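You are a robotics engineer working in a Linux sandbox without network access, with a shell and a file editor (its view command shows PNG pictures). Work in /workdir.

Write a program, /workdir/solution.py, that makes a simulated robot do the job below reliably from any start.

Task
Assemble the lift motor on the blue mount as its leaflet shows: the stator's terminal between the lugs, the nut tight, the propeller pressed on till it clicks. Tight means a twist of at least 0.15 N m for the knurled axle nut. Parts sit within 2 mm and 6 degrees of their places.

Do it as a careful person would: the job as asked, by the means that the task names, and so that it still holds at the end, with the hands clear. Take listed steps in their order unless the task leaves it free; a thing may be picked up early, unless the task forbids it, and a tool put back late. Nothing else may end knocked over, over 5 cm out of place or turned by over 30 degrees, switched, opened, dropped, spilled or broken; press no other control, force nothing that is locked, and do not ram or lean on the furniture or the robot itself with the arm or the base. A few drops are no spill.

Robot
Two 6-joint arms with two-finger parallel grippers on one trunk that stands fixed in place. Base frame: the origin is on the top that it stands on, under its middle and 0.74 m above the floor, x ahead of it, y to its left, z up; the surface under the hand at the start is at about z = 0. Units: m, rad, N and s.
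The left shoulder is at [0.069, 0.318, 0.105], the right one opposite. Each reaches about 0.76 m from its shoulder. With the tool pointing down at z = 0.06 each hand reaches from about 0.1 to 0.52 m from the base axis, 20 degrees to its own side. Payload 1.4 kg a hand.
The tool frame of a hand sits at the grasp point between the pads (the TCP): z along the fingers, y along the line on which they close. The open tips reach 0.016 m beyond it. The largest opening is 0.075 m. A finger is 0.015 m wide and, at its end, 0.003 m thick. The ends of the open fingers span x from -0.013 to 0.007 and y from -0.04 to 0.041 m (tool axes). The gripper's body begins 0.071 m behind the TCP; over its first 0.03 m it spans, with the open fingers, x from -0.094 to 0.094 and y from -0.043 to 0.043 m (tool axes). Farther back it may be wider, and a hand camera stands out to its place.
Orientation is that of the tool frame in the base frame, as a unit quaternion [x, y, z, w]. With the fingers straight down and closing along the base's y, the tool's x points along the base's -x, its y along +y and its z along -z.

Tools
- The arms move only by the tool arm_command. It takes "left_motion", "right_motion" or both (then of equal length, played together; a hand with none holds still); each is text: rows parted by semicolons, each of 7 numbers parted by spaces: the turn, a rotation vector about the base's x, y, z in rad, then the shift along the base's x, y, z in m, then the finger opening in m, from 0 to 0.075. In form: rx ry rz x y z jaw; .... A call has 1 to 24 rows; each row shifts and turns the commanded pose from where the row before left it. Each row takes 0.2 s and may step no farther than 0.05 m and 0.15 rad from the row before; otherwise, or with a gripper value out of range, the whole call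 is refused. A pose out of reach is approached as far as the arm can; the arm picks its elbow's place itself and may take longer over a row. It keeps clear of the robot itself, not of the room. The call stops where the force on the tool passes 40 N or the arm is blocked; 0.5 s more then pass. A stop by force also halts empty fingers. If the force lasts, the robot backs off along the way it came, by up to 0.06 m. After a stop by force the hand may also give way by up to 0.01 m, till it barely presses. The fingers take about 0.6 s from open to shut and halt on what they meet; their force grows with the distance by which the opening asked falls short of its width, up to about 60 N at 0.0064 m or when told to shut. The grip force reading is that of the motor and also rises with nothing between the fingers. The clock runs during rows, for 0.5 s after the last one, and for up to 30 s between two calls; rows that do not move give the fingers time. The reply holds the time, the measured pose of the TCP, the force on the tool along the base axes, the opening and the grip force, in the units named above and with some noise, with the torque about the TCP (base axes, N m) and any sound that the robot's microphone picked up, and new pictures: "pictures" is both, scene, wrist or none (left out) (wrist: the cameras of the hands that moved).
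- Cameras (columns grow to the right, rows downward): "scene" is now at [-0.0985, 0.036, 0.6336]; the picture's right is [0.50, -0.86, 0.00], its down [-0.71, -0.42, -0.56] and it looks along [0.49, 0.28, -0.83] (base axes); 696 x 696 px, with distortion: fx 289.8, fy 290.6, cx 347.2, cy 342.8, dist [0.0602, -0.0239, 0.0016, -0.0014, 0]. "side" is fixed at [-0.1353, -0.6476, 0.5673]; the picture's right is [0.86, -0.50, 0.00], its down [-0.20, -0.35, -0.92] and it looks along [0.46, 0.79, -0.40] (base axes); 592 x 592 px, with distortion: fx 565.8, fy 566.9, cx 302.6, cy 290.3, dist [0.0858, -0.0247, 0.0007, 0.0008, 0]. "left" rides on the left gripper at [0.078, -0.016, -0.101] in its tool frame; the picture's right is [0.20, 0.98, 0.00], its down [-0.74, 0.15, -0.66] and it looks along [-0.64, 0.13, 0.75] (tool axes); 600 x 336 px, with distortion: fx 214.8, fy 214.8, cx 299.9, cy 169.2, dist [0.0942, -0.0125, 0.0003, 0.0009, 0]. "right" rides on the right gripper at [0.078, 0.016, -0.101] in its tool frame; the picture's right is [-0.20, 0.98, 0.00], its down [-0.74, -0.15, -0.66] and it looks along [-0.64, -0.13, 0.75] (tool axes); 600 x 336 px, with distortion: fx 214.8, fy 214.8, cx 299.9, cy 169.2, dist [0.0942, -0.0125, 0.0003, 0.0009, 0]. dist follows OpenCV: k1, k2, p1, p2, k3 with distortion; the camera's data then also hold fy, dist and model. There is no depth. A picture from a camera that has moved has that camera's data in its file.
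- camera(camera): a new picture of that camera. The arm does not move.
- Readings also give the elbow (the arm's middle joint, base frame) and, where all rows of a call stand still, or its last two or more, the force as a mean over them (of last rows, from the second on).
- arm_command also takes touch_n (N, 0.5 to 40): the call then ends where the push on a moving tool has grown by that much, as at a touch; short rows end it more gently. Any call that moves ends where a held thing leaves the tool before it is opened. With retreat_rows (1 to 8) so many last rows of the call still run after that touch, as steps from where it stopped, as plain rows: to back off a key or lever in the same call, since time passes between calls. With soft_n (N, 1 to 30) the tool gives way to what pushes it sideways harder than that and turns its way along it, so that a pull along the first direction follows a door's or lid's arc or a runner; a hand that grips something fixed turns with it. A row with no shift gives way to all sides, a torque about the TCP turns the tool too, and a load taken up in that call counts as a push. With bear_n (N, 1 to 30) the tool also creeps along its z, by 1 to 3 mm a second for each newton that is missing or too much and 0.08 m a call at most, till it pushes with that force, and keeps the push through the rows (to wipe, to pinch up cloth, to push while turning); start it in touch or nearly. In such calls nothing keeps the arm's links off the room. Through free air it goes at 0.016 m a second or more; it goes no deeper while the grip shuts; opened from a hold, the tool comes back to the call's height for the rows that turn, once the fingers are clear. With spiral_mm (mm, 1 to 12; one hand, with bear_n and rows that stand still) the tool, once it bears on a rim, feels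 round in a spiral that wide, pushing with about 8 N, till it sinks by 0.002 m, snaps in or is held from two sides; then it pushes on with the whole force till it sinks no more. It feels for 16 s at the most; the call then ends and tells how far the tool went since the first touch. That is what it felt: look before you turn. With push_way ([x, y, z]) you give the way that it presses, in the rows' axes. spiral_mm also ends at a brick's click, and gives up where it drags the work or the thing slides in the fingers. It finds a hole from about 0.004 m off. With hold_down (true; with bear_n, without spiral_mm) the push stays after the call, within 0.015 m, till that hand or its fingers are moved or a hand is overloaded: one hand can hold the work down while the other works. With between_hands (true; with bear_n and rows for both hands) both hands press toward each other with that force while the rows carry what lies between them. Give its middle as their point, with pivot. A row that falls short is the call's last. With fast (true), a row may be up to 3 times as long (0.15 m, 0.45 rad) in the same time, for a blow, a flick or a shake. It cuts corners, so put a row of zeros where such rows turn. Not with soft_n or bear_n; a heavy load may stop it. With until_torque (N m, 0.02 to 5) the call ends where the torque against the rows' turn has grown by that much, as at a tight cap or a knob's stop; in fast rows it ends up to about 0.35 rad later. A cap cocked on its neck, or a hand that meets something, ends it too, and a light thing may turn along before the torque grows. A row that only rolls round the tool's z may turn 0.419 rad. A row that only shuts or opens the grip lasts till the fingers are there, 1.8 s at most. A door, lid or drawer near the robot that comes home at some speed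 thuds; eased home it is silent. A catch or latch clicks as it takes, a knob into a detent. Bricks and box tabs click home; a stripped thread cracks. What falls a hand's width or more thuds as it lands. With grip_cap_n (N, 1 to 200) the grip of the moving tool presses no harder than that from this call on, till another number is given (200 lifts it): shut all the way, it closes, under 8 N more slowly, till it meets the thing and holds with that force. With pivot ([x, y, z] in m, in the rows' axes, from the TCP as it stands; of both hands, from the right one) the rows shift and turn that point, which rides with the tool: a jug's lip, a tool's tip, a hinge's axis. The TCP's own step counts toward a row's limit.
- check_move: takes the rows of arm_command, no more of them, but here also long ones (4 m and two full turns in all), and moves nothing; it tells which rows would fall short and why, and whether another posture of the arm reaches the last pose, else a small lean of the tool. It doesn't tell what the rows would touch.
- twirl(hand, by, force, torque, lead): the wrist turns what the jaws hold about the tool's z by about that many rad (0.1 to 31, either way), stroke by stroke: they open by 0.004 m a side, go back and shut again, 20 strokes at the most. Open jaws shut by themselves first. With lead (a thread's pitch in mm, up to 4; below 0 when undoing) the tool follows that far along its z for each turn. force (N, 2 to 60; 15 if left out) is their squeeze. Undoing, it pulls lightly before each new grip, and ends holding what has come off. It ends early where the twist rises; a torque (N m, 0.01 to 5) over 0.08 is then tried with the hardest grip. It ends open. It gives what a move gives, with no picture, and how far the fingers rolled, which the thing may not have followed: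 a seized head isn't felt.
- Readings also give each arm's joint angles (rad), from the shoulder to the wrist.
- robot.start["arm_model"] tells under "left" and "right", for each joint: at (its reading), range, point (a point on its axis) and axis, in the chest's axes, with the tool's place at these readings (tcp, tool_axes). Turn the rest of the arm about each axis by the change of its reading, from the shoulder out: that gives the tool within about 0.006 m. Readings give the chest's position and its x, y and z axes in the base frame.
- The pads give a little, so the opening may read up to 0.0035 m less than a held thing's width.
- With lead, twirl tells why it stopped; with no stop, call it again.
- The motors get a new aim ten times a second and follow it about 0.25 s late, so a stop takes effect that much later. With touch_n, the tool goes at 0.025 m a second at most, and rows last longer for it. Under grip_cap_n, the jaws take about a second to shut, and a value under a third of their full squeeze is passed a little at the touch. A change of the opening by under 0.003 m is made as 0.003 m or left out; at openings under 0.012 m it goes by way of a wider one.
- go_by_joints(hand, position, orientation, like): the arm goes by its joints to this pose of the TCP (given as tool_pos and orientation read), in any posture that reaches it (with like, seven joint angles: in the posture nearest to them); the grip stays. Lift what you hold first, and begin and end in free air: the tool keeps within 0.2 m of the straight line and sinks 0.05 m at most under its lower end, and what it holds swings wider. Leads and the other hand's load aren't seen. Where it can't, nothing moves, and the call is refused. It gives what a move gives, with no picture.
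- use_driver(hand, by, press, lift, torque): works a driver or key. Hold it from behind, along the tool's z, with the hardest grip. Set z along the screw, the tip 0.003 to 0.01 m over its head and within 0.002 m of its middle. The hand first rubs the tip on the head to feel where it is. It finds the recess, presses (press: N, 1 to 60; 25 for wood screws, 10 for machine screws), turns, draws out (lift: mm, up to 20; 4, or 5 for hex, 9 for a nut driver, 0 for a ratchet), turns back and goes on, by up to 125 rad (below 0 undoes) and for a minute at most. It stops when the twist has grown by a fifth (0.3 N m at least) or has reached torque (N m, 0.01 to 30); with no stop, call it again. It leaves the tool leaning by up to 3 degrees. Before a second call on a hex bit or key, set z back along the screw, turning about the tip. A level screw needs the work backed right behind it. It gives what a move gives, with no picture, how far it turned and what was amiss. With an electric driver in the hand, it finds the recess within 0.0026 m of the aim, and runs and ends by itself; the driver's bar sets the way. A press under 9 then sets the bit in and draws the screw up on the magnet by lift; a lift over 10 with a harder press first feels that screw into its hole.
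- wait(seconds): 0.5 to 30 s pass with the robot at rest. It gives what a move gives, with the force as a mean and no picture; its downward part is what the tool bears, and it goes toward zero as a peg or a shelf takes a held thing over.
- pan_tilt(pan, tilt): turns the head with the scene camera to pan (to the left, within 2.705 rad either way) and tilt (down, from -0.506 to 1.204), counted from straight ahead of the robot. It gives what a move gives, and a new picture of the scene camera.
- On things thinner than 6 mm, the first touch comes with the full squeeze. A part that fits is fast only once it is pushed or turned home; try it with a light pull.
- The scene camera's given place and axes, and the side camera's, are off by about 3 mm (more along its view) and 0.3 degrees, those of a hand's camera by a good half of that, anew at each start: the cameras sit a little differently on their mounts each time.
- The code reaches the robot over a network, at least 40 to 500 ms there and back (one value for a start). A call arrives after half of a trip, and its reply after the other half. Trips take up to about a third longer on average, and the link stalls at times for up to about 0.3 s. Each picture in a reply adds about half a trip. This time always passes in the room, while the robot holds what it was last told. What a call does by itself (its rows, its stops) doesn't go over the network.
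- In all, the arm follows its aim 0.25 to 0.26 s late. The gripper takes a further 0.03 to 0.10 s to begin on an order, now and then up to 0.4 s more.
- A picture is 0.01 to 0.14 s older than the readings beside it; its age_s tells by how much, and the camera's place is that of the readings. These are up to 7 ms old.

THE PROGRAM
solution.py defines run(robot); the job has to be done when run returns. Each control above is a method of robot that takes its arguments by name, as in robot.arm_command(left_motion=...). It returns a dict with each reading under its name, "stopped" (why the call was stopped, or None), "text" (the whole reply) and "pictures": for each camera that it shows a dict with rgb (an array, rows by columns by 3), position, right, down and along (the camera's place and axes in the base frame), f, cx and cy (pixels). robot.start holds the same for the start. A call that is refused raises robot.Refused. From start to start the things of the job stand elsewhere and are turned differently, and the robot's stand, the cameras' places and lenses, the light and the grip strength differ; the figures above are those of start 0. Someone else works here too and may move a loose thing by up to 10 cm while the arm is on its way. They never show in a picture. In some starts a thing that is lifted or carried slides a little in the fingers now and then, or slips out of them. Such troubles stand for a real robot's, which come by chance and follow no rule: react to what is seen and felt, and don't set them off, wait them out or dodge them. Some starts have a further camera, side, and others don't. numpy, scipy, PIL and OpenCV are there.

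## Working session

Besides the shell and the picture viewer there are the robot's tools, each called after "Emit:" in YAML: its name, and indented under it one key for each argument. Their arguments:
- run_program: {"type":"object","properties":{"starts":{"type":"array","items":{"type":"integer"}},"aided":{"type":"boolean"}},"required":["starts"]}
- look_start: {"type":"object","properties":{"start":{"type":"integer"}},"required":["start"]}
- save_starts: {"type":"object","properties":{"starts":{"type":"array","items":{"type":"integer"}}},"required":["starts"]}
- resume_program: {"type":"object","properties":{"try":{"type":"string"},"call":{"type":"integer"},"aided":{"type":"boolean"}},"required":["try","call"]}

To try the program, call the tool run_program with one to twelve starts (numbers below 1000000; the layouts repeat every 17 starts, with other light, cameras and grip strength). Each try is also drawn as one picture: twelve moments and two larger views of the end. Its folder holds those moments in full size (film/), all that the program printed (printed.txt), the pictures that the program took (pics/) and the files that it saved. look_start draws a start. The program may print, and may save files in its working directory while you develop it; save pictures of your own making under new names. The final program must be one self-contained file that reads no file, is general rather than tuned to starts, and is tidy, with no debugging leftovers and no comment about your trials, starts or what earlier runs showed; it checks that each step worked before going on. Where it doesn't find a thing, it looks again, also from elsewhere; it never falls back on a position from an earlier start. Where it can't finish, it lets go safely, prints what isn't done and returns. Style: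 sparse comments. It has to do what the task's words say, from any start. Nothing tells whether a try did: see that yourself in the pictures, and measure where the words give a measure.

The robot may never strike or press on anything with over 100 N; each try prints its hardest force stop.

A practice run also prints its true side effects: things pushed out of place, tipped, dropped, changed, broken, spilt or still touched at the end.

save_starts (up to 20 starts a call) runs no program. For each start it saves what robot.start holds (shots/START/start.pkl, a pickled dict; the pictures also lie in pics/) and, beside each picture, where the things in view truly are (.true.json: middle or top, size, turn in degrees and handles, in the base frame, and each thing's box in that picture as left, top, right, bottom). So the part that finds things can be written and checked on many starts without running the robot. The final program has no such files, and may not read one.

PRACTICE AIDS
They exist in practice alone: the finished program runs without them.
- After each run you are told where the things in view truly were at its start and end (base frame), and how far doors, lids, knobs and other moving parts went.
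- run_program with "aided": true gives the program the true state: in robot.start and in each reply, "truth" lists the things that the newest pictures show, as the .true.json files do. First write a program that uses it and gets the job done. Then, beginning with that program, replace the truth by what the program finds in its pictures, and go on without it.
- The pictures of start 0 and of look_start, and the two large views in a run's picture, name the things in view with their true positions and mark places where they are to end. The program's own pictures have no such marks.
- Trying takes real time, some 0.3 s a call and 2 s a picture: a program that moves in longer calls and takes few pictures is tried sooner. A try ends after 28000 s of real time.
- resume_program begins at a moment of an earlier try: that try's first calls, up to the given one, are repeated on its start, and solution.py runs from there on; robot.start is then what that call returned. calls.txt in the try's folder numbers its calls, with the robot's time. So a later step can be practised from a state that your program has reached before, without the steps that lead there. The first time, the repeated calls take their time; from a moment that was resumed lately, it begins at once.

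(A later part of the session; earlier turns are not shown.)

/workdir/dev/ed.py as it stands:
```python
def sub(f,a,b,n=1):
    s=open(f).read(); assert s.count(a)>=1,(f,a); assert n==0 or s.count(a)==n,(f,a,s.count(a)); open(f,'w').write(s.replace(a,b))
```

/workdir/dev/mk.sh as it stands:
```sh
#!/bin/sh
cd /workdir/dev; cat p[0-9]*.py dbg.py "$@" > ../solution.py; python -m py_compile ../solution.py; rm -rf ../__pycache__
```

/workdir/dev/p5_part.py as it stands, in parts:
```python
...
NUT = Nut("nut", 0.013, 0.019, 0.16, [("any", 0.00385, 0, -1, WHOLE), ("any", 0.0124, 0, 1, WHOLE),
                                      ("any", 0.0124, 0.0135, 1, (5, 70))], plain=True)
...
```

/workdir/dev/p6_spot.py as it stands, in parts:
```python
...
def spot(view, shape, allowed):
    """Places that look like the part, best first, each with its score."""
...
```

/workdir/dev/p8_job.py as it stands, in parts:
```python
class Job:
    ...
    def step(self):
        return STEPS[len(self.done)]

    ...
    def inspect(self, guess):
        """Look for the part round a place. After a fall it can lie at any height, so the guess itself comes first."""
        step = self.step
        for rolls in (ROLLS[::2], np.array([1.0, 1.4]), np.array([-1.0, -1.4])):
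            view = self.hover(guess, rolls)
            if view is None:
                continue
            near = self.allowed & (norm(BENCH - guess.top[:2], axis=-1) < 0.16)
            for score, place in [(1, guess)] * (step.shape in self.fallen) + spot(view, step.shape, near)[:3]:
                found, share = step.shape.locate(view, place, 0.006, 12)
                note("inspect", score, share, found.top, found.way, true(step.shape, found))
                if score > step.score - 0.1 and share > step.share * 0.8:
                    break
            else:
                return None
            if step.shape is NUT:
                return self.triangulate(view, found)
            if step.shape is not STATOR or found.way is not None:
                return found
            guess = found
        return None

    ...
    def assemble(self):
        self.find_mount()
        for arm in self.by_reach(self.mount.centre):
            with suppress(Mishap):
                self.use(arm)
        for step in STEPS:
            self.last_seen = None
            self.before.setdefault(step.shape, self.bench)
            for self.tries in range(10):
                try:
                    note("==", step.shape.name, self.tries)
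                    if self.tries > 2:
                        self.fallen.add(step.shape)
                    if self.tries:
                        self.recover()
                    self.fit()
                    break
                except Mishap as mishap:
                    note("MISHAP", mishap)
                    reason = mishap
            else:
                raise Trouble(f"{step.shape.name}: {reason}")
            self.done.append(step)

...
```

```bash
cd /workdir/dev; cat p1_core.py p2_arm.py p4_cal.py
```

```text
"""Assemble the lift motor: bearing, spacer, bearing, stator, bell, nut, propeller."""
import functools
from contextlib import suppress

import cv2
import numpy as np
from scipy.ndimage import map_coordinates, uniform_filter1d
from scipy.optimize import least_squares
from scipy.spatial.transform import Rotation

UP = np.array([0.0, 0.0, 1.0])
DOWN = np.diag([-1.0, 1.0, -1.0])
OPEN = 0.075
norm = np.linalg.norm
# A finger's corners in tool axes, with y counted outward from its pad.
FINGER = np.array([(x, y, z) for z, back, thick in ((0.0165, -0.004, 0.003), (-0.015, -0.022, 0.010),
                                                    (-0.04, -0.05, 0.021), (-0.054, -0.092, 0.027),
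                                                    (-0.075, -0.092, 0.027))
                   for x in (0.0075, back) for y in (0, thick)])
# The underside of the gripper's body, and the camera.
HAND = np.array([(x, y, -0.071) for x in np.linspace(-0.094, 0.02, 5) for y in (-0.043, 0, 0.043)]
                + [(x, y, z) for x, z in ((0.06, -0.09), (0.094, -0.085), (0.11, -0.105)) for y in (-0.035, 0, 0.035)])


class Mishap(Exception):
    """Something went wrong that is worth another try."""


class Trouble(Exception):
    """The job can't go on."""


def rot(vector):
    return cv2.Rodrigues(np.asarray(vector, float))[0]


def rotvec(matrix):
    return Rotation.from_matrix(matrix).as_rotvec()


def wrap(angle, period=2 * np.pi):
    return (angle + period / 2) % period - period / 2


def flat(angle):
    return np.stack([np.cos(angle), np.sin(angle), 0 * angle], -1)


def bearing_of(vector):
    return np.arctan2(vector[1], vector[0])


def attitude(heading, pitch):
    """Tool axes: the camera faces `heading` and the fingers lean that way by `pitch`."""
    return rot(heading * UP) @ rot([0, -pitch, 0]) @ DOWN


def heading_of(R):
    return bearing_of(np.cross(R[:, 1], UP))


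def tilted(axis):
    """The least turn that takes the vertical to this axis."""
    return rot(np.cross(UP, axis) / np.sinc(np.arccos(min(axis[2], 1.0)) / np.pi))


def fingers(gap):
    return [(FINGER + [0, gap / 2, 0]) * [1, side, 1] for side in (1, -1)]


def hand_points(gap):
    return np.concatenate([HAND] + [np.linspace(finger[:-4], finger[4:], 4).reshape(-1, 3) for finger in fingers(gap)])


def sample(image, uv):
    if image.ndim == 3:
        return np.stack([sample(layer, uv) for layer in np.moveaxis(image, 2, 0)], -1)
    return map_coordinates(image, [uv[..., 1], uv[..., 0]], order=1, mode="nearest")


def blur(image, sigma):
    return cv2.GaussianBlur(image, (0, 0), sigma)


class Chain:
    """Kinematics of one arm."""

    def __init__(self, start, side):
        model = start["arm_model"][side]
        self.used = [i for i, axis in enumerate(model["axis"]) if norm(axis) > 0.5]
        chest = np.array(start["chest position"])
        self.at = np.array(model["at"])[self.used]
        self.limits = np.array(model["range"])[self.used]
        self.points = np.array(model["point"])[self.used] + chest
        axes = np.array(model["axis"])[self.used]
        self.axes = axes / norm(axes, axis=1)[:, None]
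        self.tcp = np.array(model["tcp"]) + chest
        self.tool = Rotation.from_matrix(np.array(model["tool_axes"]).T).as_matrix()

    def links(self, q):
        R, t, axes, points = np.eye(3), np.zeros(3), [], []
        for axis, point, angle in zip(self.axes, self.points, q - self.at):
            axes.append(R @ axis)
            points.append(R @ point + t)
            R = R @ rot(axis * angle)
            t = points[-1] - R @ point
        return R @ self.tcp + t, R @ self.tool, np.array(axes), np.array(points)

    def pose(self, q):
        return self.links(q)[:2]

    def jacobian(self, q, point=None):
        p, _, axes, points = self.links(q)
        return np.vstack([np.cross(axes, (p if point is None else point) - points).T, axes.T])

    def solve(self, p, R, q):
        for _ in range(30):
            here, turned, axes, points = self.links(q)
            miss = np.r_[p - here, rotvec(R @ turned.T)]
            if np.abs(miss).max() < 3e-5:
                return q
            J = np.vstack([np.cross(axes, here - points).T, axes.T])
            step = np.linalg.solve(J.T @ J + 1e-5 * np.eye(6), J.T @ miss)
            q = q + step * min(1.0, 0.5 / np.abs(step).max())
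        return None

    def loads(self, q):
        """Rough gravity torque on each joint, in N m."""
        p, _, axes, points = self.links(q)
        masses = [(2, 1.4, (points[1] + points[2]) / 2), (3, 1.0, (points[2] + 2 * points[3]) / 3),
                  (5, 0.9, (points[5] + p) / 2 + (points[5] - p) * 0.4)]
        torque = np.zeros(6)
        for n, mass, centre in masses:
            torque[:n] += (np.cross(centre - points[:n], -9.81 * mass * UP) * axes[:n]).sum(1)
        return torque


class View:
    """A picture and the camera that took it."""

    def __init__(self, picture):
        self.rgb = picture["rgb"]
        self.t = np.array(picture["position"], float)
        axes = np.array([picture["right"], picture["down"], picture["along"]]).T
        self.R = Rotation.from_matrix(axes).as_matrix()
        self.K = np.array([[picture["f"], 0, picture["cx"]],
                           [0, picture.get("fy", picture["f"]), picture["cy"]], [0, 0, 1]])
        self.dist = np.array(picture.get("dist", np.zeros(5)), float)
        self.hidden = np.zeros(self.rgb.shape[:2], np.float32)
        self.cache = {}

    def project(self, points):
        local = (np.asarray(points) - self.t) @ self.R
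        depth = np.maximum(local[..., 2], 1e-3)
        x, y = local[..., 0] / depth, local[..., 1] / depth
        r2 = np.minimum(x * x + y * y, 3.0)
        k1, k2, p1, p2, k3 = self.dist
        gain = 1 + r2 * (k1 + r2 * (k2 + r2 * k3))
        u = x * gain + 2 * p1 * x * y + p2 * (r2 + 2 * x * x)
        v = y * gain + p1 * (r2 + 2 * y * y) + 2 * p2 * x * y
        return np.stack([u * self.K[0, 0] + self.K[0, 2], v * self.K[1, 1] + self.K[1, 2]], -1)

    def rays(self, uv):
        plain = cv2.undistortPoints(np.array(uv, float).reshape(-1, 1, 2), self.K, self.dist).reshape(-1, 2)
        return np.c_[plain, np.ones(len(plain))] @ self.R.T

    def ground(self, uv, z):
        rays = self.rays(uv)
        return self.t + rays * ((z - self.t[2]) / np.minimum(rays[:, 2:], -1e-3))

    def shows(self, uv, margin=4):
        height, width = self.rgb.shape[:2]
        return ((uv[..., 0] > margin) & (uv[..., 0] < width - 1 - margin) & (uv[..., 1] > margin)
                & (uv[..., 1] < height - 1 - margin) & (sample(self.hidden, uv) < 0.5))

    def hide(self, points):
        """Mark the outline of a convex body as hiding what lies behind it."""
        cv2.fillConvexPoly(self.hidden, cv2.convexHull(self.project(points).round().astype(np.int32)), 1.0)


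class Arm:
    """One arm. Poses are true ones: the readings plus errors learnt from views of the mount."""
    # Six joint offsets, the sag of three joints under load, and a shift of the whole arm.
    ERROR_SPREAD = np.array([0.04] * 6 + [0.002, 0.003, 0.008] + [0.004, 0.004, 0.001])
    STIFFNESS = np.array([80, 80, 80, 10, 10, 10])
    # The offset of the commanded pose, each joint's bias, and the share by which its friction is off.
    DRIVE_SPREAD = np.repeat([0.002, 0.004, 0.003, 0.15], [3, 3, 6, 6])
    DRIVE_DRIFT = np.repeat([0.0002, 0, 0.0007, 0.003], [3, 3, 6, 6])
    SCATTER = np.array([0.004, 0.006, 0.007, 0.005, 0.004, 0.008])

    def __init__(self, robot, side):
        self.robot, self.side = robot, side
        self.chain = Chain(robot.start, side)
        self.base = self.chain.points[0] * [1, 1, 0]
        self.read(robot.start)
        self.jaw = OPEN
        self.command = self.q
        self.bias, self.friction = np.zeros(6), np.ones(6)
        self.doubt = np.diag(self.DRIVE_SPREAD ** 2)
        self.errors = np.zeros(12)
        self.sightings = []
        self.lens_shift = np.zeros(3)
        self.middle = 0.0
        self.heard = ""
        view = View(robot.start["pictures"][side])
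        self.lens_R = self.chain.tool.T @ view.R
        self.lens_t = self.chain.tool.T @ (view.t - self.reading("tool_pos"))
        self.lens_readings = [self.lens_t]

    def reading(self, name):
        return np.array(self.reply[f"{self.side}_{name}"])

    def read(self, reply):
        self.reply = reply
        self.q = self.reading("joint angles")[self.chain.used]

    @property
    def gap(self):
        return float(self.reading("finger_gap"))

    def bent(self, q):
        return q + self.errors[:6] + np.r_[0, self.errors[6:9], 0, 0] * self.chain.loads(q)

    def pose(self, q=None):
        p, R = self.chain.pose(self.bent(self.q if q is None else q))
        return p + self.errors[9:], R

    def eye(self, q=None):
        p, R = self.pose(q)
        return p + R @ (self.lens_t + self.lens_shift), R @ self.lens_R

    def tool(self, view):
        """The tool's pose that goes with a view's."""
        R = view.R @ self.lens_R.T
        return view.t - R @ (self.lens_t + self.lens_shift), R

    def learn(self, view, point, weight):
        """Fit the errors to one more view. `weight` tells how well its pose is known, taken about `point`."""
        self.sightings.append((view.q, view.t, view.R, point, weight))

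        def residuals(errors):
            self.errors, misses = errors, []
            for q, t, R, pivot, weight in self.sightings:
                eye, axes = self.eye(q)
                turn = axes @ R.T
                misses.append(weight @ np.r_[eye + turn @ (pivot - t) - pivot, rotvec(turn)])
            return np.concatenate(misses)

        self.errors = refine(residuals, self.errors, np.zeros(12), self.ERROR_SPREAD, 1.0, robust=False)[0]

    def outward(self, p):
        return bearing_of(p - self.base)

    def solve(self, p, R, seed=None):
        """Motor angles for a true pose, or None if it is out of reach."""
        if seed is None:
            seed = self.chain.at.copy()
            seed[0] += self.chain.axes[0, 2] * wrap(self.outward(p) - self.outward(self.chain.tcp))
            seed[5] = self.chain.axes[5, 2] * wrap(heading_of(R) - self.outward(p))
        true = self.chain.solve(p - self.errors[9:], R, seed)
        if true is None:
            return None
        q = true - (self.bent(true) - true)
        return q if self.slack(q) > 0 else None

    def slack(self, q):
        low, high = self.chain.limits.T
        return min((q - low).min() - 0.05, (high - q).min() - 0.05, q[2] - 0.25)

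    def lean(self, p, R, seed=None):
        """Like solve, but lets the fingers lean outward as far as it takes."""
        axis = np.cross(flat(self.outward(p)), UP)
        for angle in np.arange(0, 1.0, 0.04):
            q = self.solve(p, rot(axis * angle) @ R, seed)
            if q is not None:
                return q
        raise Mishap(f"the {self.side} arm can't reach {p.round(3)}")

    def band(self, q):
        """How far each joint trails its command through friction."""
        shoulder = 0.004 + 0.0025 * abs(self.chain.loads(q)[1])
        return self.friction * [0.005, shoulder, 0.017, 0.012, 0.0098, 0.012]

    def adapt(self, lead, moved):
        """Kalman filter on where the joints that moved have come to rest."""
        to_joints, trail = np.linalg.inv(self.chain.jacobian(self.q)), lead * self.band(self.q)
        H = np.c_[to_joints, np.eye(6), np.diag(trail)][moved]
        gain = self.doubt @ H.T @ np.linalg.inv(H @ self.doubt @ H.T + np.diag(self.SCATTER[moved] ** 2))
        change = gain @ np.clip(self.command - self.q - self.bias - trail, -0.025, 0.025)[moved]
        self.doubt += np.diag(self.DRIVE_DRIFT ** 2) - gain @ H @ self.doubt
        self.command = self.command - to_joints @ change[:6]
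        self.bias += change[6:12]
        self.friction *= 1 + change[12:]

    def send(self, commands, **options):
        rows = []
        p0, R0 = self.chain.pose(self.command)
        for command in commands:
            p1, R1 = self.chain.pose(command)
            turn, shift = rotvec(R1 @ R0.T), p1 - p0
            n = int(max(norm(turn) / 0.148, norm(shift) / 0.049)) + 1
            rows += [" ".join(f"{v:.6f}" for v in [*turn / n, *shift / n, self.jaw])] * n
            p0, R0 = p1, R1
        for i in range(0, len(rows), 24):
            self.read(self.robot.arm_command(**{self.side + "_motion": "; ".join(rows[i:i + 24])}, **options))
            self.heard += str(self.reply.get("heard", ""))
            if self.reply["stopped"] or "out of reach" in self.reply["text"]:
                self.command = self.q
                self.doubt[:6] = self.doubt[:, :6] = 0
                self.doubt[:6, :6] = np.diag(self.DRIVE_SPREAD[:6] ** 2)
                return False
        self.command = commands[-1]
        return True

    def follow(self, path, rest=1, free=True, **options):
        """Run through motor angles, leading each joint by its friction."""
        start = last = self.q
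        lead = np.clip((self.command - start - self.bias) / self.band(start), -1, 1)
        commands = []
        for q in path:
            lead = np.where(np.abs(q - last) > 4e-4, np.sign(q - last), lead * 0.5)
            commands.append(q + self.bias + lead * self.band(q))
            last = q
        done = self.send(commands + commands[-1:] * rest, **options)
        if done and free and rest and np.abs(last - self.q).max() < 0.05:
            self.adapt(lead, (np.abs(lead) == 1) & (lead * (self.q - start) > -0.002))
        return done

    def line(self, p, R, step, twist):
        """Motor angles along a path that curves round the arm's base."""
        p0, R0 = self.pose()
        a0, a1 = self.outward(p0), self.outward(p)
        r0, r1 = norm((p0 - self.base)[:2]), norm((p - self.base)[:2])
        rolls, tilts = [], []
        for angle, axes in ((a0, R0), (a1, R)):
            heading = heading_of(axes)
            rolls.append(wrap(heading - angle))
            tilts.append(rotvec(rot(-heading * UP) @ axes @ DOWN))
        swing = wrap(a1 - a0)
        length = norm([swing * (r0 + r1) / 2, r1 - r0, p[2] - p0[2]])
        turn = abs(swing + rolls[1] - rolls[0]) + norm(tilts[1] - tilts[0])
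        n = int(max(length / step, turn / twist)) + 1
        path, q = [], self.q
        for s in np.arange(1, n + 1) / n:
            angle = a0 + s * swing
            point = self.base + flat(angle) * (r0 + s * (r1 - r0)) + UP * (p0[2] + s * (p[2] - p0[2]))
            heading = angle + rolls[0] + s * (rolls[1] - rolls[0])
            q = self.lean(point, rot(heading * UP) @ rot(tilts[0] + s * (tilts[1] - tilts[0])) @ DOWN, q)
            path.append(q)
        return path

    def move(self, p, R, step=0.03, twist=0.13, **options):
        return self.follow(self.line(np.asarray(p, float), R, step, twist), **options)

    def levers(self, point):
        """How far a point of the tool moves for each joint's turn."""
        return self.chain.jacobian(self.bent(self.q), point - self.errors[9:])[:3]

    def shifted(self, point, shift, joints):
        q = self.q.copy()
        q[joints] += np.linalg.solve(self.levers(point)[:len(joints), joints], shift[:len(joints)])
        return q

    def nudge(self, point, shift):
        """Shift a point of the tool a little, with few joints: the wrist's are the finest."""
        return self.follow([self.shifted(point, shift, [3, 4] if abs(shift[2]) < 0.002 else [1, 3, 4])], rest=2)

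    def wiggle(self, rise):
        """Rise in small circles, so that what the hand holds comes loose from what it sits on."""
        turns, point = np.arange(1, 23) / 6, self.pose()[0]
        helix = flat(2 * np.pi * turns) * 0.002 + np.outer(turns / turns[-1], UP * rise)
        return self.follow([self.shifted(point, shift, [1, 3, 4]) for shift in helix], free=False)

    def press(self, point, force):
        """Push straight down at a point of the tool."""
        give = -self.levers(point)[2] / self.STIFFNESS
        return self.follow([self.q + give * f for f in np.linspace(max(force - 6, 1), force, 3)], rest=2, free=False)

    def relax(self):
        self.send([self.q + self.bias] * 2)

    def grip(self, opening):
        self.jaw = float(np.clip(opening, 0, OPEN))
        self.send([self.command] * 2)

    def look(self):
        view = View(self.robot.camera(camera=self.side)["pictures"][self.side])
        p, R = self.chain.pose(self.q)
        self.lens_readings.append(R.T @ (view.t - p))
        R = view.R @ self.lens_R.T
        self.q = view.q = self.chain.solve(view.t - R @ np.median(self.lens_readings, axis=0), R, self.q)
        return self.mask(view)

    def mask(self, view):
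        view.t, view.R = self.lens_t + self.lens_shift, self.lens_R
        palm = np.array([(x, y, z) for x in (0.01, -0.05) for y in (-0.045, 0.045) for z in (-0.06, -0.1)])
        for body in fingers(self.gap) + [palm]:
            view.hide(np.maximum(body, [-0.045, -1, -1]))
        view.t, view.R = self.eye(view.q)
        return view


def seat_camera(arm, views):
    """Where the hand camera really sits, from where it shows the open fingertips."""
    light = np.minimum(np.max([tint(view, "light") for view in views], axis=0), 1.05)
    probe = View.__new__(View)
    probe.K, probe.dist, probe.R, probe.t = views[0].K, views[0].dist, arm.lens_R, arm.lens_t
    tips = np.array([[0.006, -0.0389, 0.014], [0.006, 0.0389, 0.014]])
    seen = []
    for uv in np.round(probe.project(tips) + [0, 6]):
        patch = cv2.resize(cv2.getRectSubPix(light, (41, 41), tuple(uv)), None, fx=5, fy=5,
                           interpolation=cv2.INTER_CUBIC)
        dark, bright = np.percentile(patch[-50:], 15), np.median(patch[:50])
        labels = cv2.connectedComponents((patch < (dark + bright) / 2).astype(np.uint8))[1]
        if bright < 1.5 * dark or not labels[-1].any():
            return False
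        rows, columns = np.nonzero(labels == np.bincount(labels[-1][labels[-1] > 0]).argmax())
        seen.append(uv + (np.c_[columns, rows][:600].mean(0) - 102) / 5)

    def residuals(shift):
        probe.t = arm.lens_t + shift
        return (probe.project(tips) - seen).ravel()

    shift = least_squares(lambda x: np.r_[residuals(x) / 0.4, x / 0.003], np.zeros(3), x_scale=0.001).x
    r = residuals(shift)
    if norm(shift) > 0.009 or np.abs(r).max() > 1.5:
        return False
    arm.lens_shift = shift
    return True
```

```bash
cd /workdir; cat > /tmp/k2.py <<'E'
import glob,re,collections,numpy as np
D=collections.defaultdict(list)
for f in sorted(glob.glob('/workdir/runs/0[123]*/notes.txt')):
    run=f.split('/')[-2]
    if int(run[:3]) not in (19,21,23,25,26,27,28,29,30): continue
    cur=None
    for l in open(f):
        w=l.split()
        if len(w)>2 and w[1]=='==': cur=w[2]
        if len(w)>2 and w[1]=='measure' and ' t0 ' in l: D[cur].append((float(w[2]),run,int(w[0])))
for k,v in D.items():
    s=np.array([x[0] for x in v]); print(k,len(s),np.percentile(s,[1,5,25,50]).round(2),sorted(v)[:8])
E
python /tmp/k2.py; cat runs/02[1-7]*/notes.txt | grep MISHAP | cut -d' ' -f2- | sort | uniq -c | sort -rn
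```

```text
bearing 205 [0.94 0.96 1.   1.  ] [(0.923, '030_start71', 149), (0.942, '019_start20', 98), (0.942, '021_start25', 98), (0.942, '030_start71', 139), (0.962, '019_start20', 25), (0.962, '019_start20', 29), (0.962, '021_start33', 22), (0.962, '025_start51', 20)]
spacer 158 [0.42 0.69 0.88 0.96] [(0.423, '029_start71', 327), (0.423, '029_start71', 341), (0.423, '029_start71', 356), (0.538, '029_start71', 370), (0.538, '029_start72', 264), (0.577, '029_start72', 279), (0.615, '025_start51', 137), (0.654, '030_start71', 198)]
stator 69 [0.51 0.74 0.79 0.83] [(0.066, '021_start28', 110), (0.726, '021_start33', 113), (0.736, '021_start28', 119), (0.736, '027_start62', 140), (0.745, '021_start28', 121), (0.745, '027_start60', 156), (0.755, '027_start60', 122), (0.755, '027_start66', 127)]
bell 64 [0.44 0.73 0.84 0.92] [(0.0, '025_start51', 167), (0.698, '021_start32', 193), (0.708, '027_start61', 199), (0.719, '027_start61', 201), (0.771, '027_start66', 160), (0.781, '021_start32', 179), (0.781, '025_start52', 380), (0.792, '026_start53', 350)]
nut 109 [0.07 0.4  0.5  0.59] [(0.0, '027_start65', 257), (0.057, '025_start52', 426), (0.214, '027_start65', 268), (0.357, '027_start59', 208), (0.4, '021_start31', 212), (0.4, '027_start57', 190), (0.4, '027_start65', 287), (0.414, '027_start61', 239)]
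propeller 126 [0.5  0.56 0.63 0.68] [(0.473, '021_start21', 415), (0.486, '021_start21', 417), (0.541, '025_start52', 540), (0.553, '025_start52', 566), (0.554, '021_start30', 380), (0.554, '027_start55', 401), (0.554, '029_start72', 313), (0.568, '027_start55', 405)]
     19 MISHAP it isn't in sight
     11 MISHAP it slipped out of the fingers
     10 MISHAP the fingers don't get round it
      9 MISHAP it isn't where it was
      6 MISHAP the fingers didn't close on it
      5 MISHAP the mount isn't in sight
      1 MISHAP the left arm can't reach [0.275 0.469 0.124]
      1 MISHAP the left arm can't reach [0.274 0.469 0.124]
      1 MISHAP the left arm can't reach [0.202 0.334 0.056]
      1 MISHAP something held up the right arm
      1 MISHAP something held up the left arm
```

```bash
cd /workdir/dev; python - <<'E'
from ed import sub
f='p8_job.py'
sub(f,'''            for score, place in [(1, guess)] * (step.shape in self.fallen) + spot(view, step.shape, near)[:3]:
                found, share''','''            places = [(1, guess)] * (step.shape in self.fallen) + spot(view, step.shape, near)[:3]
            for score, place in places:
                found, share''')
sub(f,'''                    break
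            else:
                return None
            if step.shape is NUT:''','''                    break
            else:
                # A glint can spoil one view of it.
                if places and places[0][0] > step.score - 0.12:
                    continue
                return None
            if step.shape is NUT:''')
sub(f,"if self.tries > 2:","if self.tries > 1:")
E
./mk.sh; cat summ.py | head -40
```

```text
import sys,re,glob
for pat in sys.argv[1:]:
  for d in sorted(glob.glob(f'/workdir/runs/{pat}*')):
    try: lines=open(d+'/notes.txt').read().split('\n')
    except FileNotFoundError: continue
    out=[];cur=None
    for l in lines:
        w=l.split()
        if len(w)<2: continue
        if w[1]=='==': cur=dict(name=w[2][:4]+('' if w[3]=='0' else '#'+w[3]),at=int(w[0]),insp=0,miss=0,foot=0,enter=0,stroke=0,plan='',mis='',ax=''); out.append(cur)
        if cur is None: continue
        k={'inspect':'insp'}.get(w[1],w[1])
        if k in ('insp','miss','foot','enter','stroke'): cur[k]+=1
        if k=='plan': cur['plan']+=w[2][0]+w[4][1:4]
        if k=='MISHAP': cur['mis']=' !'+' '.join(w[2:9])
    print(d.split('/')[-1],' | '.join('%s@%d %s i%d m%d f%d e%d%s%s'%(c['name'],c['at'],c['plan'],c['insp'],c['miss'],c['foot'],c['enter'],' s%d'%c['stroke'] if c['stroke'] else '',c['mis']) for c in out))
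```

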